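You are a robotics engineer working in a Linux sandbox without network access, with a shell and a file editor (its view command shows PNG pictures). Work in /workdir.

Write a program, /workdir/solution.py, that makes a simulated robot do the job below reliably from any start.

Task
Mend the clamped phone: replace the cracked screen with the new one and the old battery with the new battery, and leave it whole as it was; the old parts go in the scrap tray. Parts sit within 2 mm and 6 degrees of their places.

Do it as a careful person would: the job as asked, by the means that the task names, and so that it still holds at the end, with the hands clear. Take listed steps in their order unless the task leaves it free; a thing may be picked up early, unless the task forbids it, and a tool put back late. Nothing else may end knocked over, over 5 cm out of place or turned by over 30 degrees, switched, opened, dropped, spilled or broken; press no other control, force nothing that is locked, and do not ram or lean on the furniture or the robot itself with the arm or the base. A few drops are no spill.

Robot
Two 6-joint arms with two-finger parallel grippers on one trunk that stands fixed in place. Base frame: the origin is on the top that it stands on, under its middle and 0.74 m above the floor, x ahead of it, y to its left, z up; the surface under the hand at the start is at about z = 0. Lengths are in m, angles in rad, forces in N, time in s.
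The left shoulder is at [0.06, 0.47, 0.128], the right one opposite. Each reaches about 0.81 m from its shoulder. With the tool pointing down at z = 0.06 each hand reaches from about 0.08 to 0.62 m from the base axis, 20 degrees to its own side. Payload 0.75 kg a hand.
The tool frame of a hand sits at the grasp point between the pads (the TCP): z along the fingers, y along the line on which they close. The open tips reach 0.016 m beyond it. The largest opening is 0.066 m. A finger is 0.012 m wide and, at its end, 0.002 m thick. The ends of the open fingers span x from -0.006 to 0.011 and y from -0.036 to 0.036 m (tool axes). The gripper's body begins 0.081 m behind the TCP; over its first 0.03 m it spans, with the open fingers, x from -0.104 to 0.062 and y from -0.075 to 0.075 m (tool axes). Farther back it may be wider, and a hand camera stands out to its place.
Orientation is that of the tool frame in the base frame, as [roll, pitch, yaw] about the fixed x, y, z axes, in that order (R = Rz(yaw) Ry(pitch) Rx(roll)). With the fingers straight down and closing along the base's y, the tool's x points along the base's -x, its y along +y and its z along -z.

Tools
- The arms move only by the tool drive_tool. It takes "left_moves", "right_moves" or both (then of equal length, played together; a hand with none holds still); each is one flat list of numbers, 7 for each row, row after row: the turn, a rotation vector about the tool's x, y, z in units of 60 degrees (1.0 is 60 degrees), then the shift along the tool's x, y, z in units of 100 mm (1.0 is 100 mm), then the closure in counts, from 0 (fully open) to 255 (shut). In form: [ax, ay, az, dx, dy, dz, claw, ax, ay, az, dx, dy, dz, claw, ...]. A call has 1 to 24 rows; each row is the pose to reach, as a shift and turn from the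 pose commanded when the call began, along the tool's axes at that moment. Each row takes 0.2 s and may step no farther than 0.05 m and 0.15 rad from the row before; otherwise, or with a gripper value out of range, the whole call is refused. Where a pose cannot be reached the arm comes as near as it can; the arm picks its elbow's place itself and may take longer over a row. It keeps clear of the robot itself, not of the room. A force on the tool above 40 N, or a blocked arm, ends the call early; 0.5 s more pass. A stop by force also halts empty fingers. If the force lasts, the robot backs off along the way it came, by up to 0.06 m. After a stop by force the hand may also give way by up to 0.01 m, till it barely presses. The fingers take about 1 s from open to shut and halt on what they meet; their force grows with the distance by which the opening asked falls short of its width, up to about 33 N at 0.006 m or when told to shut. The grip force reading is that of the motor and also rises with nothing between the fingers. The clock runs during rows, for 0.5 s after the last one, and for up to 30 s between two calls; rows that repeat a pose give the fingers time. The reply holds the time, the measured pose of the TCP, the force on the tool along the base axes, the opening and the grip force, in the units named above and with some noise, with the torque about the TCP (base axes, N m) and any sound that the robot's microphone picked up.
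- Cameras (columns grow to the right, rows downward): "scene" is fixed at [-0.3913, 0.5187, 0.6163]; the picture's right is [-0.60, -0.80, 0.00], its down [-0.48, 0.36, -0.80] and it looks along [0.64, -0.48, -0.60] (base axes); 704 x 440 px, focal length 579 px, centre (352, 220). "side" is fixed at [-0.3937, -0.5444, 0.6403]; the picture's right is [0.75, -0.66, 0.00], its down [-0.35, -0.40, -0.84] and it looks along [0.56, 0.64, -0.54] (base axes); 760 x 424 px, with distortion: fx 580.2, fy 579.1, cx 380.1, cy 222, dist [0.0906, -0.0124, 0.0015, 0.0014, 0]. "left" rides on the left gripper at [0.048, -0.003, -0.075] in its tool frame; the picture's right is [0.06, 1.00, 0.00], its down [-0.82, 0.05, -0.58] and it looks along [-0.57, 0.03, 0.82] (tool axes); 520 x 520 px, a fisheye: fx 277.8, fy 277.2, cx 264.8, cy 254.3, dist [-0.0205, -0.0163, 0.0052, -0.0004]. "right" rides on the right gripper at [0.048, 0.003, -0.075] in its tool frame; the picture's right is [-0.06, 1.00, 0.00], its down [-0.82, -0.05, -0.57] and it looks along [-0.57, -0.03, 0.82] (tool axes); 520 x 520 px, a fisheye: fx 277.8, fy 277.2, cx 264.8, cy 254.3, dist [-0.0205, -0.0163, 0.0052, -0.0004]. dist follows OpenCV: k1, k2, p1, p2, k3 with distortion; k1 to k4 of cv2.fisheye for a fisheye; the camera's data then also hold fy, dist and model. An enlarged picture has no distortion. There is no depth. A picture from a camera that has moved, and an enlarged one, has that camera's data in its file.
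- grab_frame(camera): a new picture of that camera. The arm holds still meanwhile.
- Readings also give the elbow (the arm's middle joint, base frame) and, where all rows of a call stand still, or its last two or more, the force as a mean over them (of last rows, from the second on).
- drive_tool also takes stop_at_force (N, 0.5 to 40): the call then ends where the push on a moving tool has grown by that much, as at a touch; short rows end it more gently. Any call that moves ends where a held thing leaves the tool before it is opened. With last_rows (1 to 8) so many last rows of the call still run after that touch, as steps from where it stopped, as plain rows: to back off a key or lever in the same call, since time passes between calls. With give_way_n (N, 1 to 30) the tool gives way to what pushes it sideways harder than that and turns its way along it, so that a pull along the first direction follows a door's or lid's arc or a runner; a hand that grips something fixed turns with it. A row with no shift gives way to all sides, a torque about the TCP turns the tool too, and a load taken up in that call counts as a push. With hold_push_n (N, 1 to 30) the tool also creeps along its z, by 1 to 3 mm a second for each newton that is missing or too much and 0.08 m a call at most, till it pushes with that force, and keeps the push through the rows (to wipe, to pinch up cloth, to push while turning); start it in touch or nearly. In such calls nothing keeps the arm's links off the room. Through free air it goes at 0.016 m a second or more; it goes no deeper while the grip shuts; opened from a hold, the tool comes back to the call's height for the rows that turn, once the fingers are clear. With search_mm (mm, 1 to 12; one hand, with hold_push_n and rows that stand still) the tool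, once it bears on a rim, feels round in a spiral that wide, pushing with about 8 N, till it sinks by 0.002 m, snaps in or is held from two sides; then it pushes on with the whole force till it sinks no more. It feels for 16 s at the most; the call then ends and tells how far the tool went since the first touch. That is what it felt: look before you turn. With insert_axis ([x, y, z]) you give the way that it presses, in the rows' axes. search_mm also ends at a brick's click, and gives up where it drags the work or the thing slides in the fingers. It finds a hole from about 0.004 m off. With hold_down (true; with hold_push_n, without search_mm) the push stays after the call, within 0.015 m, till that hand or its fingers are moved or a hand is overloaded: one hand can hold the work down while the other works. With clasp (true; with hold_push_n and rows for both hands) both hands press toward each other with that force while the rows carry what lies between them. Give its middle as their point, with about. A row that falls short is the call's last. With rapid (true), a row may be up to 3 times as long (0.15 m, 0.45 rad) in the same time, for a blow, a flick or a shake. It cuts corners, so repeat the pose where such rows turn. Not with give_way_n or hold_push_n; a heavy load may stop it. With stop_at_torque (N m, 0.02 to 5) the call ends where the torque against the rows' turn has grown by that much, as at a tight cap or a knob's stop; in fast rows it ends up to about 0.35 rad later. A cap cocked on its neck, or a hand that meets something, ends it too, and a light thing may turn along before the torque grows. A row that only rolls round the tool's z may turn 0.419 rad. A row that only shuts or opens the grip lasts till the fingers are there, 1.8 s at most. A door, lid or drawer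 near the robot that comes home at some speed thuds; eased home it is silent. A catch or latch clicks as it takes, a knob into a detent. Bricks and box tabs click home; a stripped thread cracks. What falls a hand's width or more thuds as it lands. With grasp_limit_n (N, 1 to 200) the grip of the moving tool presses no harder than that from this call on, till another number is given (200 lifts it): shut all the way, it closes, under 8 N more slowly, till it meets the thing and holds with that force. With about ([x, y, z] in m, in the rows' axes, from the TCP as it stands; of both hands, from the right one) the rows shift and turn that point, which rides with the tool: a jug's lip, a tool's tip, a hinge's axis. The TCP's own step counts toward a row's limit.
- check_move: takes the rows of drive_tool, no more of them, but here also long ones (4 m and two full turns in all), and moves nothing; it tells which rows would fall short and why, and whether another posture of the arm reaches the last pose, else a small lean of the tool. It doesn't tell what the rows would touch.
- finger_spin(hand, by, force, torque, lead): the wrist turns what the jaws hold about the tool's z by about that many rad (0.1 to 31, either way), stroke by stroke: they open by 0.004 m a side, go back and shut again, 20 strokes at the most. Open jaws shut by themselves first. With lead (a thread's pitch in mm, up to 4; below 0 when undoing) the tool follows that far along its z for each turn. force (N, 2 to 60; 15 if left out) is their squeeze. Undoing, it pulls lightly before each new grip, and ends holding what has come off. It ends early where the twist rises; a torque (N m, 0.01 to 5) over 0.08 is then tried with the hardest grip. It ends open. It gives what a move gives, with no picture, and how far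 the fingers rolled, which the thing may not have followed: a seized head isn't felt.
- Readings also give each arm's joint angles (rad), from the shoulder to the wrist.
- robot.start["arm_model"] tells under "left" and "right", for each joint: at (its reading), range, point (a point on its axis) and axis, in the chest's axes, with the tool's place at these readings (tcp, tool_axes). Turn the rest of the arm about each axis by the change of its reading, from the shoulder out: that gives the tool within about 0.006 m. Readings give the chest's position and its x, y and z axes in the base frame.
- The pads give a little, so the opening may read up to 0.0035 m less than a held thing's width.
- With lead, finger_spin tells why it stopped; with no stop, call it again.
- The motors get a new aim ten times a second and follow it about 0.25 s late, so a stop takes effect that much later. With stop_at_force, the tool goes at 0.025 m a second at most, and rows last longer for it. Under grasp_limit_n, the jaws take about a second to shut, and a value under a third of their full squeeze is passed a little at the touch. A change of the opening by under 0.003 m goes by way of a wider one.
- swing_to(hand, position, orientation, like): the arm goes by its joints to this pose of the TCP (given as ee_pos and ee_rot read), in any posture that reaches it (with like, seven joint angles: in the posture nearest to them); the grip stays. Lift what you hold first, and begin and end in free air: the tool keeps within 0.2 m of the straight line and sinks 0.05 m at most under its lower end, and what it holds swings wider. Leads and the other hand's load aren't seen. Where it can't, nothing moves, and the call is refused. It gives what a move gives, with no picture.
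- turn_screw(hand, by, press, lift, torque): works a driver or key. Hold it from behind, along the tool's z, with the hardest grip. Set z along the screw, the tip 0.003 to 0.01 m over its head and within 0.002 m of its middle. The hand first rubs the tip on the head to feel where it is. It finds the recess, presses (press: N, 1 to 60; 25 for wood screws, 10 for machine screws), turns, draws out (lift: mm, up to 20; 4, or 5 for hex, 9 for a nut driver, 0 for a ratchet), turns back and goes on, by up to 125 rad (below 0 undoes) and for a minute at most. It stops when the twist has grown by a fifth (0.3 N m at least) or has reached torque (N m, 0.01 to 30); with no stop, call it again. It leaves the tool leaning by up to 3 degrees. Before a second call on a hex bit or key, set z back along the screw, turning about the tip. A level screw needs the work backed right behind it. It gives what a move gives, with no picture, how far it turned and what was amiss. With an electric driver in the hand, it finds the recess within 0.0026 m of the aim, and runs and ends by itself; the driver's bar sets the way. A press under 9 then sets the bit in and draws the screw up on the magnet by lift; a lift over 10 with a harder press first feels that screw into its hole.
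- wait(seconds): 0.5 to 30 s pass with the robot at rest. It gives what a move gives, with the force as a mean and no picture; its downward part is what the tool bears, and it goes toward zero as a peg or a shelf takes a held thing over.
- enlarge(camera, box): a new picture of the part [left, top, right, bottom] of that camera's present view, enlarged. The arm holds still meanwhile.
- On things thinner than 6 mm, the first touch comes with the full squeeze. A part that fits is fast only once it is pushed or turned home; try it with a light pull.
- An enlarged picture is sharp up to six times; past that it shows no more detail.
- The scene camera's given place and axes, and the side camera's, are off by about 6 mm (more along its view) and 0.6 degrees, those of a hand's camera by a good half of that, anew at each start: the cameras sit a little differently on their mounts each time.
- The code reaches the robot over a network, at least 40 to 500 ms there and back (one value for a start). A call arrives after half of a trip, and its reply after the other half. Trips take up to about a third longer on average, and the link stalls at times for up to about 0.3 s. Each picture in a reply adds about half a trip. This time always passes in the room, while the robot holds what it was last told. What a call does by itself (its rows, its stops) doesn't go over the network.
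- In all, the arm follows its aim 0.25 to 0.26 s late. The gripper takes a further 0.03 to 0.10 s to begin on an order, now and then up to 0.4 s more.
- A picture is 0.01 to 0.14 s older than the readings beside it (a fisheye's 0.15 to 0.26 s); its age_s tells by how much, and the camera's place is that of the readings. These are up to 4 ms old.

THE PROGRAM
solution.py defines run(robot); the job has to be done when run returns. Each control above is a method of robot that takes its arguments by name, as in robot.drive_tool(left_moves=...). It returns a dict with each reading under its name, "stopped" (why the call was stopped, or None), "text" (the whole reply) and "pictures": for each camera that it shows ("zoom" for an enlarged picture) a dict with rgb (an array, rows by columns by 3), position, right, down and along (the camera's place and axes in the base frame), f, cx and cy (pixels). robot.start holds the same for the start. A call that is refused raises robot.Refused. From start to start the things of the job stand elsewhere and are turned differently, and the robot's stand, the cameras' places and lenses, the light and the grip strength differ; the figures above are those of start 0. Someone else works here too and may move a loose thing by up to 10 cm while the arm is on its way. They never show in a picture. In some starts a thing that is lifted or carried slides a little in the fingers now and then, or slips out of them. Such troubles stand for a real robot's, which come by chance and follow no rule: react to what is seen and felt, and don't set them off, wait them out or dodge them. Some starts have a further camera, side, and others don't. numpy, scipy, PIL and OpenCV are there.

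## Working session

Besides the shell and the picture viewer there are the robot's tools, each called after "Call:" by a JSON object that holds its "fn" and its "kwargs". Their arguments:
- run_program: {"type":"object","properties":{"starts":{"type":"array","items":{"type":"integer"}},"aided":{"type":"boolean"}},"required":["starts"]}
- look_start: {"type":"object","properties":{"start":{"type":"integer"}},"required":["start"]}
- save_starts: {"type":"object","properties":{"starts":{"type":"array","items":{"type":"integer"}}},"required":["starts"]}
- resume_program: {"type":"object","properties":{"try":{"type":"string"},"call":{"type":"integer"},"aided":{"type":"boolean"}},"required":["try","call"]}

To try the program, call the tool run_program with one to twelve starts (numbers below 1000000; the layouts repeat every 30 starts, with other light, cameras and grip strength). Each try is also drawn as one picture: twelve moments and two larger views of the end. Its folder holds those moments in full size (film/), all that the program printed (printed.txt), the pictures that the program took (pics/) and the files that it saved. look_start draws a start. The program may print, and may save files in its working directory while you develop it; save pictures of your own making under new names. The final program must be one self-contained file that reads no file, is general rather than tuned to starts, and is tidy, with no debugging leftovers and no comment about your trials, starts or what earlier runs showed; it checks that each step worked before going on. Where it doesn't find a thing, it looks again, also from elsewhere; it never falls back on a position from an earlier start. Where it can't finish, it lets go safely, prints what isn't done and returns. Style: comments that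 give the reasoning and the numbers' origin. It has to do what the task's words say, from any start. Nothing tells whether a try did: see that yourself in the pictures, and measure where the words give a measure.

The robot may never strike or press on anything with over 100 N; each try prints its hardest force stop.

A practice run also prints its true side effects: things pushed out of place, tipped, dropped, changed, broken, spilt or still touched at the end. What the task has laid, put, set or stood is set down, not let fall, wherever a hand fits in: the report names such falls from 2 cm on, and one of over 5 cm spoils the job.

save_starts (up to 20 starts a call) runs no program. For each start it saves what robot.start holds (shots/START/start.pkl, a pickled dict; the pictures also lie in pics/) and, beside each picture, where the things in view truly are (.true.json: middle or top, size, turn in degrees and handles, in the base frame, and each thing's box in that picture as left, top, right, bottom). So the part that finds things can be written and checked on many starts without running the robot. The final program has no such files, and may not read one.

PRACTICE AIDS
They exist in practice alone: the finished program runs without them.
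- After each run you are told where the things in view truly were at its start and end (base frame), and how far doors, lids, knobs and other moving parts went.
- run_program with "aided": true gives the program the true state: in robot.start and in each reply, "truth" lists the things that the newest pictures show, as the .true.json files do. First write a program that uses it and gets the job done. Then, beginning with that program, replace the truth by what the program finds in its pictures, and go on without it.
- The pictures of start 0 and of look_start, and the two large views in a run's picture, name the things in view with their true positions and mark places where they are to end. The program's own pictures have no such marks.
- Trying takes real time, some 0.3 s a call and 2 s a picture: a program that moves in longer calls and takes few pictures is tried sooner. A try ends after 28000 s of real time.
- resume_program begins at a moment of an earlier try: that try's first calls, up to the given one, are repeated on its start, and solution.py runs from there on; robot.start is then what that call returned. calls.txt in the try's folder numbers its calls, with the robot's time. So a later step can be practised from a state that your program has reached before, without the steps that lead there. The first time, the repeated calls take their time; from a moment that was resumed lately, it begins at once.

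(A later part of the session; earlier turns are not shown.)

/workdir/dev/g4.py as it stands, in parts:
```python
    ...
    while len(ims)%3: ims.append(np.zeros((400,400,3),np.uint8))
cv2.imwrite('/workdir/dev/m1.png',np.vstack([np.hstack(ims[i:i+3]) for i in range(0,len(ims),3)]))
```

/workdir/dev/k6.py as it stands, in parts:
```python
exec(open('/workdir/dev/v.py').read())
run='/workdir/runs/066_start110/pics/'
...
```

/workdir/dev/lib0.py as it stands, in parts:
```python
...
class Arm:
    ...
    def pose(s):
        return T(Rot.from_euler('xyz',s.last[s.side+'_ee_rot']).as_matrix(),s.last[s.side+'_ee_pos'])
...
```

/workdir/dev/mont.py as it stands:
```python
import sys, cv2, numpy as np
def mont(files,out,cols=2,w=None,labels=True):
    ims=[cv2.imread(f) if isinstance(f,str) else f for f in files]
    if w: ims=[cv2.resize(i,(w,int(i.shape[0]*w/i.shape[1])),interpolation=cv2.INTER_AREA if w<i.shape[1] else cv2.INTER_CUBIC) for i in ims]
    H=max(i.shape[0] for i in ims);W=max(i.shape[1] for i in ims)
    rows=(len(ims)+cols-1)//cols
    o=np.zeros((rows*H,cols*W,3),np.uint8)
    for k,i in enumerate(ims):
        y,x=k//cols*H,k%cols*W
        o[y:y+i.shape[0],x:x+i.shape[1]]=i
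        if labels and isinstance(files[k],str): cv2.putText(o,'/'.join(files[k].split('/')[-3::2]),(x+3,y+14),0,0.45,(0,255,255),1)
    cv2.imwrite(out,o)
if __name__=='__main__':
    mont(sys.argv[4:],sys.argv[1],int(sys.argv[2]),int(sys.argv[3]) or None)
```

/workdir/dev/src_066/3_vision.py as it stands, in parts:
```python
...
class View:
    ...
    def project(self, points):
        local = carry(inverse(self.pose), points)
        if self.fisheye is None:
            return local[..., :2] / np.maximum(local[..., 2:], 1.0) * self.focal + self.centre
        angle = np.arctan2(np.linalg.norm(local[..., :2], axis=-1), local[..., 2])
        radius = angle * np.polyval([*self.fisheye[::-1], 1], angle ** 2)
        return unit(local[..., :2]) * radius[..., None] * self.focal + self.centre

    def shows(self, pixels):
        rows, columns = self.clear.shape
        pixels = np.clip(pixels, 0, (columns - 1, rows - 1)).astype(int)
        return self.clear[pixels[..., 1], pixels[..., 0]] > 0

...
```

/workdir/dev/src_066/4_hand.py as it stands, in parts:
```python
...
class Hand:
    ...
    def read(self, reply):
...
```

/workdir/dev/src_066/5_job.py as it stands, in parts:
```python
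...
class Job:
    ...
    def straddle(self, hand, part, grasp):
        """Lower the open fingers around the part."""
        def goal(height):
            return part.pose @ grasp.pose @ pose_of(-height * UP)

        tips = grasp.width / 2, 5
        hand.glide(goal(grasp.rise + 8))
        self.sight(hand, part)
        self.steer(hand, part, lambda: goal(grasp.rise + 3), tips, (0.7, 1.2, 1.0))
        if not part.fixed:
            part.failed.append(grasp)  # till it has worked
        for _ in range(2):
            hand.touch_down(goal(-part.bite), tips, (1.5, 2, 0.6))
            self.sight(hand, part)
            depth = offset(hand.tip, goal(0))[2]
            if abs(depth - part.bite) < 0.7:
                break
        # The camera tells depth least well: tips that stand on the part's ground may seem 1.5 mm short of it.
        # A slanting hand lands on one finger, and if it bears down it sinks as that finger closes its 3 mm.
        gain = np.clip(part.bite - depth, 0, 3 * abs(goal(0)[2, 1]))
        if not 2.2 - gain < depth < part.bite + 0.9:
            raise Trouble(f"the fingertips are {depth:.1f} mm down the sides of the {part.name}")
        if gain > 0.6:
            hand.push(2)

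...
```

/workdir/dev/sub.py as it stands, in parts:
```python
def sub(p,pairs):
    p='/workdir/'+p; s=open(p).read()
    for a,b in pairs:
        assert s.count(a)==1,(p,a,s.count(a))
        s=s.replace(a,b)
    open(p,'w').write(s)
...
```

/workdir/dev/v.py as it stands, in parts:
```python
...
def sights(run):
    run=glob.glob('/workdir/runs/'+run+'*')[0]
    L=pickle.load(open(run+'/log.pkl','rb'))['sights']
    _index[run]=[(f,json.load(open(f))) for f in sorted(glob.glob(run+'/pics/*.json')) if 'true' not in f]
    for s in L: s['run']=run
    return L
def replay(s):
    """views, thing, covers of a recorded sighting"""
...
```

Call:
{"fn": "run_program", "kwargs": {"starts": [111,112,113,114,115,116,117,118], "aided": true}}

```text
start 111: the program ran to its end; ended at 1262 s after 844 calls; force stops 0; side effects: none; picture: runs/067_start111/film.png
truly, at the start (base frame, m): new battery middle [0.328, 0.254, 0.014], turned -111.0 degrees; new screen middle [0.119, -0.052, 0.003], turned -110.0 degrees; cracked screen middle [0.243, 0.01, 0.027], turned -90.0 degrees; scrap top [0.268, -0.235, 0.004], turned -90.0 degrees; parts board middle [0.383, 0.01, 0.006], turned -90.0 degrees; scrap tray middle [0.268, -0.235, 0.012], turned -90.0 degrees; parts board middle [0.29, 0.27, 0.006], turned -111.0 degrees; leaflet middle [0.564, -0.081, 0.133], turned -91.0 degrees
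truly, at the end (base frame, m): new battery middle [0.243, 0.005, 0.023], turned -90.0 degrees; connector bracket middle [0.243, 0.045, 0.025], turned -90.0 degrees; new screen middle [0.243, 0.01, 0.027], turned -90.0 degrees; cracked screen middle [0.246, -0.23, 0.007], turned -90.0 degrees; old battery middle [0.303, -0.229, 0.006], turned -91.0 degrees; scrap top [0.269, -0.234, 0.004], turned -90.0 degrees; parts board middle [0.29, 0.27, 0.006], turned -111.0 degrees; scrap tray middle [0.269, -0.234, 0.012], turned -90.0 degrees; key mat middle [0.211, 0.525, 0.015], turned -90.0 degrees; front shell middle [0.336, 0.565, 0.011], turned -90.0 degrees; parts board middle [0.273, 0.565, 0.006], turned -90.0 degrees; leaflet middle [0.564, -0.081, 0.133], turned -91.0 degrees; parts board middle [0.383, 0.01, 0.006], turned -90.0 degrees
Trying again: the cracked screen has left the fingers.
Trying again: the coil plate has left the fingers.
Trying again: the bracket has left the fingers.
Trying again: the old battery has left the fingers.
Trying again: the new battery has left the fingers.
Trying again: the bracket has left the fingers.
Trying again: the coil plate has left the fingers.
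Trying again: the new screen has left the fingers.
The phone is mended.
844 END cpu 108

start 112: the program ran to its end; ended at 1366 s after 778 calls; force stops 0; side effects: none; picture: runs/067_start112/film.png
truly, at the start (base frame, m): new battery middle [0.341, 0.202, 0.014], turned -89.0 degrees; new screen middle [0.207, 0.121, 0.006], turned -13.0 degrees; cracked screen middle [0.293, -0.04, 0.027], turned -90.0 degrees; scrap top [0.318, -0.285, 0.004], turned -90.0 degrees; scrap tray middle [0.318, -0.285, 0.012], turned -90.0 degrees; parts board middle [0.299, 0.202, 0.006], turned -89.0 degrees; parts board middle [0.433, -0.04, 0.006], turned -90.0 degrees; leaflet middle [0.614, 0.076, 0.133], turned -87.0 degrees; earpiece middle [0.325, 0.47, 0.007], turned -90.0 degrees; key mat middle [0.261, 0.475, 0.015], turned -90.0 degrees
truly, at the end (base frame, m): new battery middle [0.341, 0.202, 0.014], turned -89.0 degrees; connector bracket middle [0.256, -0.018, 0.014], turned -106.0 degrees; coil plate middle [0.172, -0.172, 0.002], turned -90.0 degrees; new screen middle [0.207, 0.121, 0.006], turned -13.0 degrees; cracked screen middle [0.297, -0.284, 0.007], turned -90.0 degrees; old battery middle [0.293, -0.044, 0.023], turned -90.0 degrees; scrap top [0.318, -0.285, 0.004], turned -90.0 degrees; scrap tray middle [0.318, -0.285, 0.012], turned -90.0 degrees; key mat middle [0.261, 0.475, 0.015], turned -90.0 degrees; parts board middle [0.299, 0.202, 0.006], turned -89.0 degrees; earpiece middle [0.325, 0.47, 0.007], turned -90.0 degrees; parts board middle [0.323, 0.515, 0.006], turned -90.0 degrees; front shell middle [0.386, 0.515, 0.011], turned -90.0 degrees; display window middle [0.325, 0.555, 0.013], turned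 -90.0 degrees; small display middle [0.261, 0.56, 0.014], turned -90.0 degrees; parts board middle [0.433, -0.04, 0.006], turned -90.0 degrees
Trying again: the cracked screen has left the fingers.
Trying again: the coil plate has left the fingers.
Trying again: the bracket has left the fingers.
Trying again: the bracket is nowhere to be seen.
Trying again: the fingertips are -1.9 mm down the sides of the bracket.
Trying again: the fingertips are -1.9 mm down the sides of the bracket.
Trying again: the fingertips are -2.0 mm down the sides of the bracket.
Trying again: the fingertips are -2.3 mm down the sides of the bracket.
Trying again: the fingertips are -2.0 mm down the sides of the bracket.
Trying again: the fingertips are -2.8 mm down the sides of the bracket.
Trying again: the fingertips are -2.0 mm down the sides of the bracket.
Trying again: the fingertips are -3.1 mm down the sides of the bracket.
Trying again: the fingertips are -3.8 mm down the sides of the bracket.
Trying again: the fingertips are -3.3 mm down the sides of the bracket.
Not done: take out the bracket; scrap the old battery; put in the new battery; put back the bracket; put back the coil plate; put on the new screen; see that the old parts are still in the tray.
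778 END cpu 261

start 113: the program ran to its end; ended at 2789 s after 955 calls; force stops 0; side effects: none; picture: runs/067_start113/film.png
truly, at the start (base frame, m): new battery middle [0.267, 0.297, 0.014], turned -93.0 degrees; new screen middle [0.103, 0.197, 0.006], turned -163.0 degrees; cracked screen middle [0.243, 0.06, 0.027], turned -90.0 degrees; scrap top [0.268, -0.185, 0.004], turned -90.0 degrees; parts board middle [0.383, 0.06, 0.006], turned -90.0 degrees; scrap tray middle [0.268, -0.185, 0.012], turned -90.0 degrees; leaflet middle [0.559, 0.112, 0.133], turned -90.0 degrees; parts board middle [0.225, 0.301, 0.006], turned -93.0 degrees; earpiece middle [0.275, 0.57, 0.007], turned -90.0 degrees; key mat middle [0.211, 0.575, 0.015], turned -90.0 degrees; front shell middle [0.336, 0.615, 0.011], turned -90.0 degrees
truly, at the end (base frame, m): new battery middle [0.267, 0.297, 0.014], turned -93.0 degrees; connector bracket middle [0.227, 0.166, 0.002], turned 91.0 degrees; coil plate middle [0.147, 0.107, 0.002], turned -90.0 degrees; new screen middle [0.103, 0.197, 0.006], turned -163.0 degrees; cracked screen middle [0.248, -0.186, 0.007], turned -90.0 degrees; old battery middle [0.243, 0.055, 0.023], turned -90.0 degrees; scrap top [0.268, -0.185, 0.004], turned -90.0 degrees; parts board middle [0.225, 0.301, 0.006], turned -93.0 degrees; scrap tray middle [0.268, -0.185, 0.012], turned -90.0 degrees; earpiece middle [0.275, 0.57, 0.007], turned -90.0 degrees; key mat middle [0.211, 0.575, 0.015], turned -90.0 degrees; front shell middle [0.336, 0.615, 0.011], turned -90.0 degrees; parts board middle [0.273, 0.615, 0.006], turned -90.0 degrees; parts board middle [0.383, 0.06, 0.006], turned -90.0 degrees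; leaflet middle [0.559, 0.112, 0.133], turned -90.0 degrees; display window middle [0.275, 0.655, 0.013], turned -90.0 degrees
Trying again: the cracked screen has left the fingers.
Trying again: the coil plate has left the fingers.
Trying again: the bracket has left the fingers.
Trying again: the bracket is nowhere to be seen.
Trying again: the bracket is nowhere to be seen.
Trying again: the bracket is nowhere to be seen.
Trying again: the bracket is nowhere to be seen.
Trying again: the bracket is nowhere to be seen.
Trying again: the bracket is nowhere to be seen.
Trying again: the bracket is nowhere to be seen.
Trying again: the bracket is nowhere to be seen.
Trying again: the bracket is nowhere to be seen.
Trying again: the bracket is nowhere to be seen.
Trying again: the bracket is nowhere to be seen.
Not done: take out the bracket; scrap the old battery; put in the new battery; put back the bracket; put back the coil plate; put on the new screen; see that the old parts are still in the tray.
955 END cpu 1174

start 114: the program ran to its end; ended at 1583 s after 1042 calls; force stops 0; side effects: none; picture: runs/067_start114/film.png
truly, at the start (base frame, m): new battery middle [0.238, 0.256, 0.014], turned -76.0 degrees; new screen middle [0.141, -0.014, 0.006], turned 7.0 degrees; cracked screen middle [0.243, 0.01, 0.027], turned -90.0 degrees; scrap top [0.268, -0.235, 0.004], turned -90.0 degrees; scrap tray middle [0.268, -0.235, 0.012], turned -90.0 degrees; parts board middle [0.383, 0.01, 0.006], turned -90.0 degrees; leaflet middle [0.565, -0.03, 0.133], turned -86.0 degrees; parts board middle [0.197, 0.248, 0.006], turned -76.0 degrees; earpiece middle [0.275, 0.52, 0.007], turned -90.0 degrees
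truly, at the end (base frame, m): new battery middle [0.243, 0.006, 0.023], turned -90.0 degrees; new screen middle [0.243, 0.01, 0.027], turned -90.0 degrees; cracked screen middle [0.249, -0.232, 0.007], turned -90.0 degrees; old battery middle [0.304, -0.228, 0.006], turned -90.0 degrees; scrap top [0.268, -0.235, 0.004], turned -90.0 degrees; scrap tray middle [0.268, -0.235, 0.012], turned -90.0 degrees; parts board middle [0.197, 0.253, 0.006], turned -78.0 degrees; key mat middle [0.211, 0.525, 0.015], turned -90.0 degrees; front shell middle [0.336, 0.565, 0.011], turned -90.0 degrees; parts board middle [0.273, 0.565, 0.006], turned -90.0 degrees; display window middle [0.275, 0.605, 0.013], turned -90.0 degrees; small display middle [0.211, 0.61, 0.014], turned -90.0 degrees; parts board middle [0.383, 0.01, 0.006], turned -90.0 degrees; leaflet middle [0.565, -0.03, 0.133], turned -86.0 degrees
Trying again: the cracked screen has left the fingers.
Trying again: the coil plate has left the fingers.
Trying again: the bracket has left the fingers.
Trying again: the old battery has left the fingers.
Trying again: the new battery has left the fingers.
Trying again: the bracket has left the fingers.
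Trying again: the fingertips are -0.9 mm down the sides of the bracket.
Trying again: the coil plate has left the fingers.
Trying again: the new screen has left the fingers.
The phone is mended.
1042 END cpu 141

start 115: the program ran to its end; ended at 1561 s after 1020 calls; force stops 0; side effects: none; picture: runs/067_start115/film.png
truly, at the start (base frame, m): new battery middle [0.408, 0.235, 0.014], turned -102.0 degrees; new screen middle [0.469, 0.167, 0.008], turned -97.0 degrees; cracked screen middle [0.293, 0.01, 0.027], turned -90.0 degrees; scrap top [0.318, -0.235, 0.004], turned -90.0 degrees; parts board middle [0.367, 0.245, 0.006], turned -102.0 degrees; parts board middle [0.429, 0.003, 0.006], turned -102.0 degrees; scrap tray middle [0.318, -0.235, 0.012], turned -90.0 degrees; leaflet middle [0.628, -0.017, 0.133], turned -91.0 degrees; earpiece middle [0.325, 0.52, 0.007], turned -90.0 degrees; key mat middle [0.261, 0.525, 0.015], turned -90.0 degrees
truly, at the end (base frame, m): new battery middle [0.293, 0.005, 0.023], turned -90.0 degrees; new screen middle [0.293, 0.01, 0.027], turned -90.0 degrees; cracked screen middle [0.297, -0.235, 0.007], turned -90.0 degrees; old battery middle [0.353, -0.228, 0.006], turned -90.0 degrees; scrap top [0.318, -0.235, 0.004], turned -90.0 degrees; scrap tray middle [0.318, -0.235, 0.012], turned -90.0 degrees; parts board middle [0.367, 0.245, 0.006], turned -102.0 degrees; key mat middle [0.261, 0.525, 0.015], turned -90.0 degrees; parts board middle [0.323, 0.565, 0.006], turned -90.0 degrees; front shell middle [0.386, 0.565, 0.011], turned -90.0 degrees; display window middle [0.325, 0.605, 0.013], turned -90.0 degrees; small display middle [0.261, 0.61, 0.014], turned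 -90.0 degrees; parts board middle [0.429, 0.003, 0.006], turned -102.0 degrees
Trying again: the cracked screen has left the fingers.
Trying again: the coil plate has left the fingers.
Trying again: the bracket has left the fingers.
Trying again: the old battery has left the fingers.
Trying again: the new battery has left the fingers.
Trying again: the bracket has left the fingers.
Trying again: the coil plate has left the fingers.
Trying again: the new screen has left the fingers.
The phone is mended.
1020 END cpu 145

start 116: the program ran to its end; ended at 2885 s after 1055 calls; force stops 0; side effects: none; picture: runs/067_start116/film.png
truly, at the start (base frame, m): new battery middle [0.373, 0.238, 0.014], turned -86.0 degrees; new screen middle [0.197, 0.156, 0.005], turned -140.0 degrees; cracked screen middle [0.293, -0.04, 0.027], turned -90.0 degrees; scrap top [0.318, -0.285, 0.004], turned -90.0 degrees; parts board middle [0.331, 0.236, 0.006], turned -86.0 degrees; parts board middle [0.433, -0.04, 0.006], turned -90.0 degrees; scrap tray middle [0.318, -0.285, 0.012], turned -90.0 degrees; leaflet middle [0.61, -0.06, 0.133], turned -93.0 degrees; earpiece middle [0.325, 0.47, 0.007], turned -90.0 degrees; key mat middle [0.261, 0.475, 0.015], turned -90.0 degrees; front shell middle [0.386, 0.515, 0.011], turned -90.0 degrees; parts board middle [0.323, 0.515, 0.006], turned -90.0 degrees
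truly, at the end (base frame, m): new battery middle [0.373, 0.238, 0.014], turned -86.0 degrees; connector bracket middle [0.235, -0.015, 0.002], turned -94.0 degrees; coil plate middle [0.185, -0.149, 0.002], turned -90.0 degrees; new screen middle [0.197, 0.156, 0.005], turned -140.0 degrees; cracked screen middle [0.299, -0.284, 0.007], turned -90.0 degrees; old battery middle [0.293, -0.045, 0.023], turned -90.0 degrees; scrap top [0.318, -0.285, 0.004], turned -90.0 degrees; scrap tray middle [0.318, -0.285, 0.012], turned -90.0 degrees; parts board middle [0.331, 0.236, 0.006], turned -86.0 degrees; key mat middle [0.261, 0.475, 0.015], turned -90.0 degrees; parts board middle [0.323, 0.515, 0.006], turned -90.0 degrees; front shell middle [0.386, 0.515, 0.011], turned -90.0 degrees; display window middle [0.325, 0.555, 0.013], turned -90.0 degrees; small display middle [0.261, 0.56, 0.014], turned -90.0 degrees; parts board middle [0.433, -0.04, 0.006], turned -90.0 degrees; back shell middle [0.293, 0.72, 0.018], turned -90.0 degrees
Trying again: the cracked screen has left the fingers.
Trying again: the coil plate has left the fingers.
Trying again: the bracket has left the fingers.
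Trying again: the bracket is not where it was.
Trying again: the bracket is nowhere to be seen.
Trying again: the bracket is nowhere to be seen.
Trying again: the bracket is nowhere to be seen.
Trying again: the bracket is nowhere to be seen.
Trying again: the bracket is not where it was.
Trying again: the bracket is nowhere to be seen.
Trying again: the bracket is nowhere to be seen.
Trying again: the bracket is nowhere to be seen.
Trying again: the bracket is nowhere to be seen.
Trying again: the bracket is nowhere to be seen.
Not done: take out the bracket; scrap the old battery; put in the new battery; put back the bracket; put back the coil plate; put on the new screen; see that the old parts are still in the tray.
1055 END cpu 1541

start 117: the program ran to its end; ended at 1236 s after 882 calls; force stops 0; side effects: none; picture: runs/067_start117/film.png
truly, at the start (base frame, m): new battery middle [0.189, 0.256, 0.014], turned -82.0 degrees; new screen middle [0.131, -0.009, 0.006], turned -82.0 degrees; cracked screen middle [0.193, 0.06, 0.027], turned -90.0 degrees; scrap top [0.218, -0.185, 0.004], turned -90.0 degrees; scrap tray middle [0.218, -0.185, 0.012], turned -90.0 degrees; parts board middle [0.333, 0.06, 0.006], turned -90.0 degrees; leaflet middle [0.522, 0.116, 0.133], turned -89.0 degrees; parts board middle [0.147, 0.252, 0.006], turned -82.0 degrees
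truly, at the end (base frame, m): new battery middle [0.193, 0.056, 0.023], turned -90.0 degrees; new screen middle [0.193, 0.06, 0.027], turned -90.0 degrees; cracked screen middle [0.197, -0.184, 0.007], turned -90.0 degrees; old battery middle [0.254, -0.178, 0.006], turned -90.0 degrees; scrap top [0.218, -0.185, 0.004], turned -90.0 degrees; scrap tray middle [0.218, -0.185, 0.012], turned -90.0 degrees; parts board middle [0.147, 0.252, 0.006], turned -82.0 degrees; key mat middle [0.161, 0.575, 0.015], turned -90.0 degrees; front shell middle [0.286, 0.615, 0.011], turned -90.0 degrees; leaflet middle [0.522, 0.116, 0.133], turned -89.0 degrees; parts board middle [0.333, 0.06, 0.006], turned -90.0 degrees; parts board middle [0.223, 0.615, 0.006], turned -90.0 degrees; display window middle [0.225, 0.655, 0.013], turned -90.0 degrees; small display middle [0.161, 0.66, 0.014], turned -90.0 degrees
Trying again: the cracked screen has left the fingers.
Trying again: the coil plate has left the fingers.
Trying again: the bracket has left the fingers.
Trying again: the old battery has left the fingers.
Trying again: the new battery has left the fingers.
Trying again: the bracket has left the fingers.
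Trying again: the coil plate has left the fingers.
Trying again: the new screen has left the fingers.
The phone is mended.
882 END cpu 132

start 118: the program ran to its end; ended at 3517 s after 1403 calls; force stops 0; side effects: none; picture: runs/067_start118/film.png
truly, at the start (base frame, m): new battery middle [0.39, 0.23, 0.014], turned -87.0 degrees; new screen middle [0.105, 0.065, 0.003], turned -99.0 degrees; cracked screen middle [0.293, -0.04, 0.027], turned -90.0 degrees; scrap top [0.318, -0.285, 0.004], turned -90.0 degrees; parts board middle [0.348, 0.229, 0.006], turned -87.0 degrees; parts board middle [0.433, -0.04, 0.006], turned -90.0 degrees; scrap tray middle [0.318, -0.285, 0.012], turned -90.0 degrees; leaflet middle [0.613, 0.0, 0.133], turned -94.0 degrees; earpiece middle [0.325, 0.47, 0.007], turned -90.0 degrees; key mat middle [0.261, 0.475, 0.015], turned -90.0 degrees; front shell middle [0.386, 0.515, 0.011], turned -90.0 degrees
truly, at the end (base frame, m): new battery middle [0.293, -0.045, 0.023], turned -90.0 degrees; connector bracket middle [0.224, -0.026, 0.002], turned -65.0 degrees; coil plate middle [0.197, -0.1, 0.002], turned -90.0 degrees; new screen middle [0.105, 0.065, 0.003], turned -99.0 degrees; cracked screen middle [0.296, -0.278, 0.007], turned -89.0 degrees; old battery middle [0.353, -0.278, 0.006], turned -90.0 degrees; scrap top [0.318, -0.285, 0.004], turned -90.0 degrees; scrap tray middle [0.318, -0.285, 0.012], turned -90.0 degrees; key mat middle [0.261, 0.475, 0.015], turned -90.0 degrees; earpiece middle [0.325, 0.47, 0.007], turned -90.0 degrees; parts board middle [0.348, 0.229, 0.006], turned -87.0 degrees; parts board middle [0.323, 0.515, 0.006], turned -90.0 degrees; front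 shell middle [0.386, 0.515, 0.011], turned -90.0 degrees; display window middle [0.325, 0.555, 0.013], turned -90.0 degrees; small display middle [0.261, 0.56, 0.014], turned -90.0 degrees; parts board middle [0.433, -0.04, 0.006], turned -90.0 degrees
Trying again: the cracked screen has left the fingers.
Trying again: the coil plate has left the fingers.
Trying again: the bracket has left the fingers.
Trying again: the old battery has left the fingers.
Trying again: the new battery has left the fingers.
Trying again: the bracket has left the fingers.
Trying again: the bracket is nowhere to be seen.
Trying again: the bracket is nowhere to be seen.
Trying again: the bracket is nowhere to be seen.
Trying again: the bracket is nowhere to be seen.
Trying again: the bracket is nowhere to be seen.
Trying again: the bracket is nowhere to be seen.
Trying again: the bracket is nowhere to be seen.
Trying again: the bracket is nowhere to be seen.
Trying again: the bracket is nowhere to be seen.
Trying again: the bracket is nowhere to be seen.
Trying again: the bracket is nowhere to be seen.
Not done: put back the bracket; put back the coil plate; put on the new screen; see that the old parts are still in the tray.
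1403 END cpu 1539
```

```bash
cd /workdir; for s in 112 113 116 118; do echo == $s; grep -n 'FORCED bracket\|JOINT  bracket' runs/067_start$s/dev.txt | tail -n 30 | head -8 | cut -c1-220; done
```

```text
== 112
199:[253 422.6] FORCED bracket [-39.  19.  75.]
221:[271 449.3]    JOINT  bracket        0.50 (array([298.1, -80.8,  26.1]), np.float64(29.0), np.float64(7.2)) [[0.256, -0.018, 0.014], -106.0, 58]
245:[291 517.5]    JOINT  bracket        0.53 (array([297.6, -81.6,  28.1]), np.float64(33.5), np.float64(4.9)) [[0.256, -0.018, 0.014], -106.0, 58]
261:[308 567.5]    JOINT  bracket        0.46 (array([332.1, 207.9,  18.2]), np.float64(26.2), np.float64(4.2)) [[0.256, -0.018, 0.014], -106.0, 58]
276:[320 617.7]    JOINT  bracket        0.62 (array([342.7, 223.1,  18. ]), np.float64(77.6), np.float64(10.0)) [[0.256, -0.018, 0.014], -106.0, 58]
294:[338 686.5]    JOINT  bracket        0.52 (array([ 43. , -12.9,  34.5]), np.float64(71.3), np.float64(2.7)) [[0.256, -0.018, 0.014], -106.0, 58]
316:[360 752.4]    JOINT  bracket        0.88 (array([306.4, -26. ,  25.3]), np.float64(87.0), np.float64(6.2)) [[0.256, -0.018, 0.014], -106.0, 58]
== 113
218:[289 527.0] FORCED bracket [-16. 108.  65.]
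240:[308 558.2]    JOINT  bracket        0.49 (array([250.5, 120.9,  24. ]), np.float64(13.6), np.float64(2.8)) [[0.227, 0.166, 0.002], 91.0, 180]
275:[344 675.5]    JOINT  bracket        0.66 (array([264.2,  25.5,  23.1]), np.float64(131.4), np.float64(16.1)) [[0.227, 0.166, 0.002], 91.0, 180]
300:[370 749.6]    JOINT  bracket        0.62 (array([258.7,  73.3,  23.8]), np.float64(87.6), np.float64(7.0)) [[0.227, 0.166, 0.002], 91.0, 180]
326:[399 837.8]    JOINT  bracket        0.69 (array([243.9,  21.1,  25.2]), np.float64(170.7), np.float64(0.3)) [[0.227, 0.166, 0.002], 91.0, 180]
348:[417 900.0]    JOINT  bracket        0.62 (array([236.8,  25.5,  27.3]), np.float64(47.8), np.float64(3.7)) [[0.227, 0.166, 0.002], 91.0, 180]
374:[443 983.4]    JOINT  bracket        0.37 (array([214.8, 116.6,  23.9]), np.float64(60.6), np.float64(4.7)) [[0.227, 0.166, 0.002], 91.0, 180]
397:[463 1057.6]    JOINT  bracket        0.61 (array([250.3,  20.9,  25.3]), np.float64(171.4), np.float64(4.0)) [[0.227, 0.166, 0.002], 91.0, 180]
== 116
482:[522 1119.5]    JOINT  bracket        0.64 (array([288.2, -76.6,  25.2]), np.float64(132.8), np.float64(4.5)) [[0.235, -0.015, 0.002], -94.0, 180]
501:[536 1165.7]    JOINT  bracket        0.66 (array([300.2, -75.6,  26.5]), np.float64(145.0), np.float64(7.0)) [[0.235, -0.015, 0.002], -94.0, 180]
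520:[550 1210.6]    JOINT  bracket        0.53 (array([296.1, -78.3,  25.8]), np.float64(174.1), np.float64(1.7)) [[0.235, -0.015, 0.002], -94.0, 180]
556:[586 1324.3]    JOINT  bracket        0.76 (array([310.9, -26.7,  24.5]), np.float64(89.8), np.float64(3.9)) [[0.235, -0.015, 0.002], -94.0, 180]
575:[601 1368.3]    JOINT  bracket        0.70 (array([304.3, -78.3,  24.5]), np.float64(52.2), np.float64(18.4)) [[0.235, -0.015, 0.002], -94.0, 180]
593:[616 1421.6]    JOINT  bracket        0.61 (array([ 243.4, -288.6,   19.5]), np.float64(87.4), np.float64(69.8)) [[0.235, -0.015, 0.002], -94.0, 180]
611:[632 1476.8]    JOINT  bracket        0.63 (array([377.1, 206.2,  14.1]), np.float64(-177.4), np.float64(8.7)) [[0.235, -0.015, 0.002], -94.0, 180]
635:[651 1550.6]    JOINT  bracket        0.60 (array([316.7, -74.8,  23.8]), np.float64(136.8), np.float64(16.8)) [[0.235, -0.015, 0.002], -94.0, 180]
== 118
617:[785 1503.0]    JOINT  bracket        0.58 (array([ 333.8, -309. ,    7.5]), np.float64(139.2), np.float64(2.3)) [[0.224, -0.026, 0.002], -65.0, 180]
635:[807 1567.5]    JOINT  bracket        0.63 (array([ 333.8, -309.4,    7.4]), np.float64(136.0), np.float64(1.7)) [[0.224, -0.026, 0.002], -65.0, 180]
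655:[821 1610.0]    JOINT  bracket        0.47 (array([309.6, -40.4,  23.5]), np.float64(135.1), np.float64(18.2)) [[0.224, -0.026, 0.002], -65.0, 180]
684:[854 1725.7]    JOINT  bracket        0.51 (array([ 336.5, -318.1,   11.7]), np.float64(48.7), np.float64(0.6)) [[0.224, -0.026, 0.002], -65.0, 180]
702:[874 1786.0]    JOINT  bracket        0.56 (array([ 336. , -315.4,   12.5]), np.float64(44.5), np.float64(4.7)) [[0.224, -0.026, 0.002], -65.0, 180]
723:[889 1829.4]    JOINT  bracket        0.51 (array([290.1,  11.3,  29.9]), np.float64(157.2), np.float64(17.0)) [[0.224, -0.026, 0.002], -65.0, 180]
742:[903 1880.8]    JOINT  bracket        0.51 (array([275.6,   9.2,  22.8]), np.float64(142.5), np.float64(6.8)) [[0.224, -0.026, 0.002], -65.0, 180]
771:[940 1995.5]    JOINT  bracket        0.51 (array([ 337.1, -316.6,   10.1]), np.float64(50.1), np.float64(2.1)) [[0.224, -0.026, 0.002], -65.0, 180]
```

```bash
cd /workdir; cat > dev/k7.py <<'EOF'
exec(open('/workdir/dev/v.py').read())
# crops around the true bracket in pictures after the drop
cases={113:((227,166,4),289),116:((235,-15,4),None),118:((224,-26,4),None),112:((256,-18,14),253)}
ims=[]
for s,(pos,call) in cases.items():
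    run='/workdir/runs/067_start%d'%s
    if call is None: call=max(int(l[1:].split()[0]) for l in open(run+'/dev.txt') if 'FORCED bracket' in l)
    L=[x for x in sights('067_start%d'%s) if x['call']>call and x['name']=='bracket']
    seen=set(); row=[]
    for x in L:
        k=x['keys'][0][3]
        if k in seen: continue
        seen.add(k); v=replay(x)[0][0]; p=v.project(np.array(pos,float))
        if not v.shows(p) or np.linalg.norm(v.pose[:3,3]-pos)>260: continue
        im=cv2.imread(v.file+'.png'); c=cv2.getRectSubPix(im,(90,90),tuple(map(float,p)))
        row.append(cv2.resize(c,(270,270),interpolation=cv2.INTER_CUBIC))
        if len(row)==6: break
    while len(row)<6: row.append(np.zeros((270,270,3),np.uint8))
    ims.append(np.hstack(row)); print(s,call)
cv2.imwrite('/workdir/dev/m1.png',np.vstack(ims))
EOF
python3 dev/k7.py
```

```text
113 289
116 279
118 574
112 253
```

View /workdir/dev/m1.png

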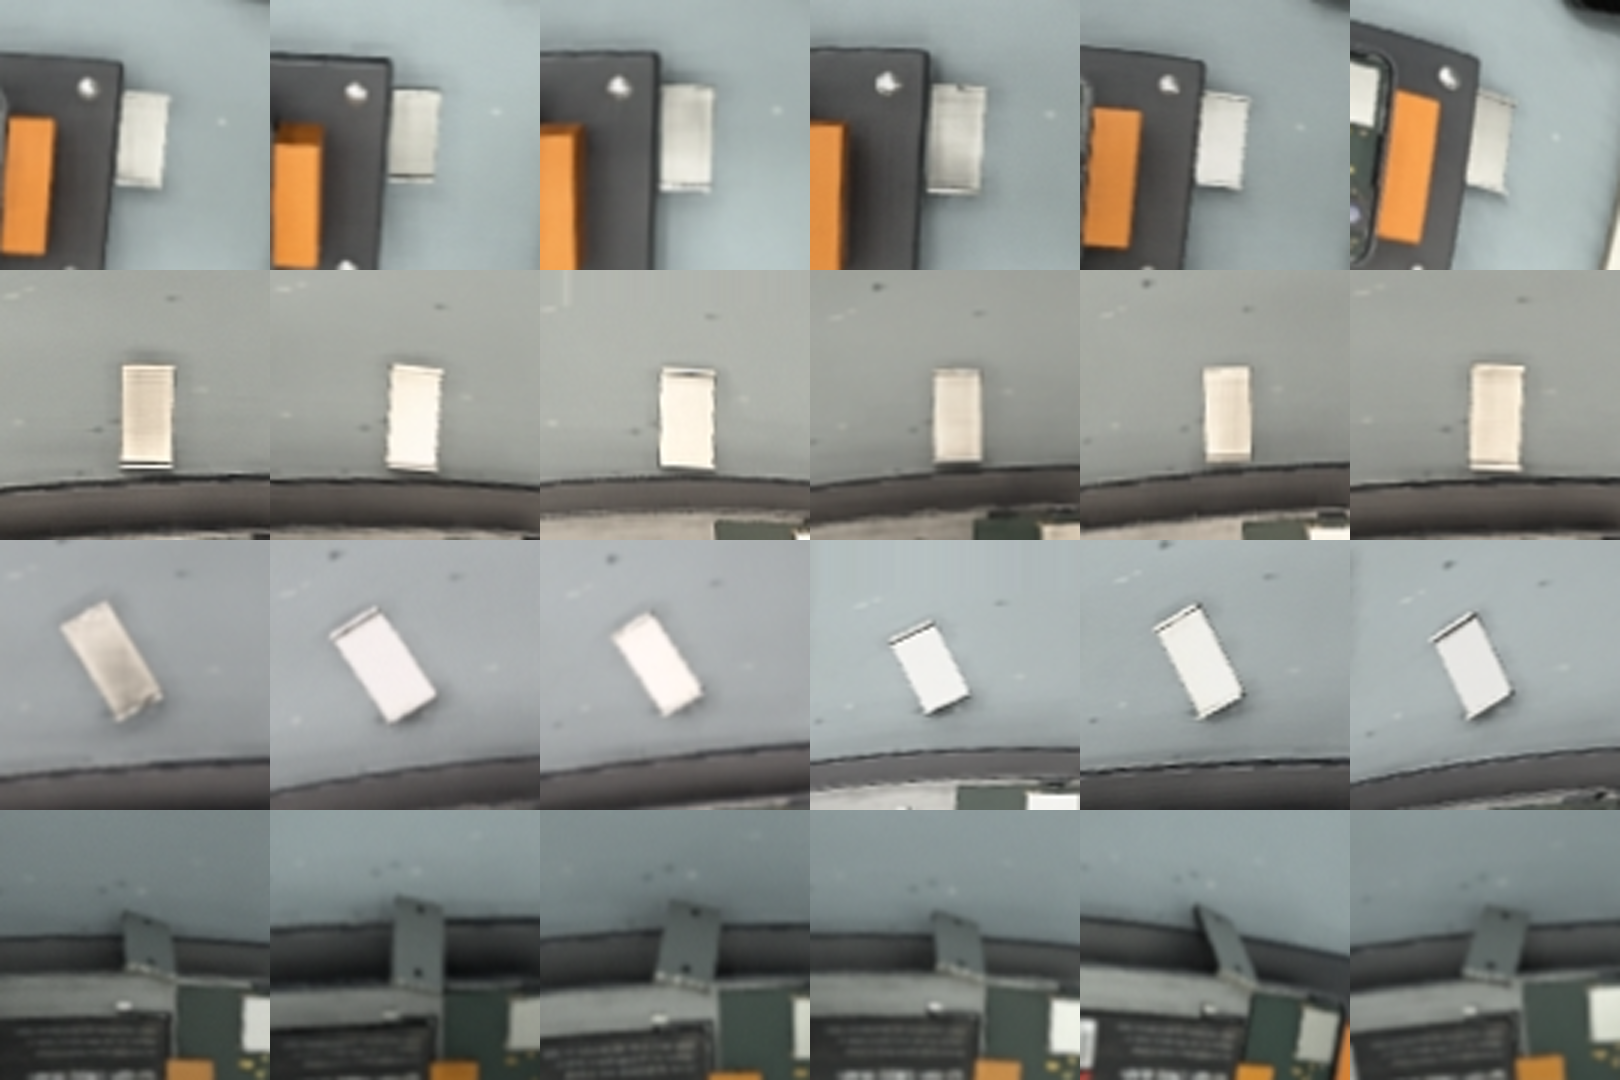

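```bash
cd /workdir; for r in 028 029 030 049 050 051 053 056 060 066; do cat runs/${r}_*/printed.txt; done | grep -o 'the [a-z ]* has left the fingers' | sort | uniq -c; ls -d runs/0{28,29,30,49,50,51,53,56,60,66}_* | wc -l; grep -l 'bracket has left' runs/0{28,29,30,49,50,51,53,56,60,66}_*/printed.txt; for f in runs/0{32,52,67}_*/dev.txt; do awk -v f=$f '/FORCED bracket/{p=$0; w=1} w&&/JOINT  bracket|FELL bracket/{print f, p, substr($0, length($0)-38); w=0}' $f; done | cut -c1-150
```

```text
      6 the coil plate has left the fingers
      7 the cracked screen has left the fingers
      3 the new battery has left the fingers
      8 the new screen has left the fingers
      5 the old battery has left the fingers
108
runs/032_start1/dev.txt [244 407.5] FORCED bracket [-20.  36.  74.] 2.7] FELL bracket [ 0. 35. 26.] -90.0 0
runs/032_start1/dev.txt [574 929.0] FORCED bracket [ 3. 28. 65.] ] FELL bracket [-15.  44.  27.] -88.0 5
runs/032_start14/dev.txt [249 411.6] FORCED bracket [-71. -36.  72.]  FELL bracket [-57. -35.  13.] -87.0 14
runs/032_start2/dev.txt [323 453.3] FORCED bracket [-30.  -8.  71.] FELL bracket [-44.  -9.   7.] -86.0 159
runs/032_start27/dev.txt [303 469.4] FORCED bracket [-53.  56.  70.]  FELL bracket [-53.  55.   6.] -90.0 14
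runs/032_start3/dev.txt [283 408.8] FORCED bracket [-26.  -1.  71.]  FELL bracket [-35.  19.  14.] -89.0 58
runs/032_start6/dev.txt [305 456.5] FORCED bracket [-27.  -5.  68.] ] FELL bracket [-14.  22.  27.] -83.0 3
runs/032_start7/dev.txt [305 527.0] FORCED bracket [-20.  36.  76.] 4.5] FELL bracket [ 0. 35. 26.] -90.0 0
runs/032_start7/dev.txt [647 1079.3] FORCED bracket [-45.  57.  67.] ] FELL bracket [-61.  76.   2.] -90.0 0
runs/052_start61/dev.txt [713 1470.5] FORCED bracket [-9. 47. 75.] (3.8)) [[0.24, 0.055, 0.025], -90.0, 0]
runs/052_start61/dev.txt [1015 1856.0] FORCED bracket [-19.  80.  65.] .1)) [[0.221, 0.123, 0.002], 90.0, 180]
runs/052_start62/dev.txt [256 424.0] FORCED bracket [-59. -14.  71.] .6)) [[0.135, -0.053, 0.002], -90.0, 0]
runs/052_start62/dev.txt [562 876.4] FORCED bracket [-74. -35.  66.] .8)) [[0.095, -0.096, 0.002], -85.0, 0]
runs/052_start63/dev.txt [334 639.0] FORCED bracket [-3. 64. 77.] 7.6)) [[0.288, 0.071, 0.026], -94.0, 6]
runs/052_start63/dev.txt [695 1262.2] FORCED bracket [-9. 76. 72.] 2.0)) [[0.278, 0.106, 0.009], -90.0, 0]
runs/052_start64/dev.txt [295 466.1] FORCED bracket [-32.  48.  75.] (2.2)) [[0.271, 0.11, 0.026], -78.0, 2]
runs/052_start64/dev.txt [586 906.8] FORCED bracket [-9. 36. 68.] 3.5)) [[0.271, 0.108, 0.026], -88.0, 3]
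runs/052_start66/dev.txt [288 433.3] FORCED bracket [-32.   5.  68.] .6)) [[0.221, 0.083, 0.025], -89.0, 11]
runs/052_start66/dev.txt [601 860.9] FORCED bracket [-30.   7.  75.] .5)) [[0.17, 0.066, 0.002], -88.0, 180]
runs/052_start67/dev.txt [286 407.8] FORCED bracket [-58.  57.  73.] 9)) [[0.194, 0.079, 0.006], -160.0, 14]
runs/052_start67/dev.txt [592 798.9] FORCED bracket [-14.  37.  68.] 0.6)) [[0.18, 0.061, 0.002], 78.0, 180]
runs/052_start68/dev.txt [315 540.2] FORCED bracket [-15.  40.  78.] 1.8)) [[0.293, 0.045, 0.026], -90.0, 0]
runs/052_start68/dev.txt [614 994.3] FORCED bracket [ 6. 28. 67.] 3.9)) [[0.283, 0.055, 0.025], -74.0, 0]
runs/067_start111/dev.txt [265 436.8] FORCED bracket [-21. 101.  71.] 0.5)) [[0.223, 0.103, 0.009], -90.0, 0]
runs/067_start111/dev.txt [555 853.5] FORCED bracket [-1. 25. 67.] 1.0)) [[0.243, 0.045, 0.026], -90.0, 0]
runs/067_start112/dev.txt [253 422.6] FORCED bracket [-39.  19.  75.] )) [[0.256, -0.018, 0.014], -106.0, 58]
runs/067_start113/dev.txt [289 527.0] FORCED bracket [-16. 108.  65.] .8)) [[0.227, 0.166, 0.002], 91.0, 180]
runs/067_start114/dev.txt [315 503.7] FORCED bracket [-56.  79.  69.] 12.4)) [[0.2, 0.085, 0.006], -90.0, 14]
runs/067_start114/dev.txt [637 966.3] FORCED bracket [-42.  62.  66.] 14.4)) [[0.2, 0.087, 0.006], -87.0, 14]
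runs/067_start115/dev.txt [265 419.2] FORCED bracket [-18.  26.  76.] 2.7)) [[0.293, 0.045, 0.026], -90.0, 0]
runs/067_start115/dev.txt [656 1038.5] FORCED bracket [ 6. 23. 66.] 2.8)) [[0.285, 0.051, 0.025], -90.0, 0]
runs/067_start116/dev.txt [279 377.7] FORCED bracket [-40.  20.  78.] )) [[0.235, -0.015, 0.002], -94.0, 180]
runs/067_start117/dev.txt [279 425.0] FORCED bracket [-50.  42.  71.] 2.9)) [[0.122, 0.103, 0.002], 122.0, 0]
runs/067_start117/dev.txt [580 844.7] FORCED bracket [ 5. 28. 67.] (5.4)) [[0.178, 0.103, 0.027], 95.0, 2]
runs/067_start118/dev.txt [265 406.0] FORCED bracket [-40.  51.  80.] 9)) [[0.265, -0.009, 0.024], -91.0, 15]
runs/067_start118/dev.txt [574 851.4] FORCED bracket [-15.  56.  68.] )) [[0.224, -0.026, 0.002], -65.0, 180]
```

```bash
cd /workdir; cat > /tmp/e.py <<'EOF'
exec(open('/workdir/dev/sub.py').read())
sub('src/5_job.py',[
('''        if not 2.2 - gain < depth < part.bite + 0.9:
''','''        if not 2.2 - gain < depth < part.bite + 0.9:
            part.lost = len(part.failed) > 2  # a label on something else can look like a small part
'''),
])
EOF
python3 /tmp/e.py; dev/build.sh; awk 'length>120' solution.py; rm -rf dev/src_068; cp -r src dev/src_068
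```

```text
(no output)
```

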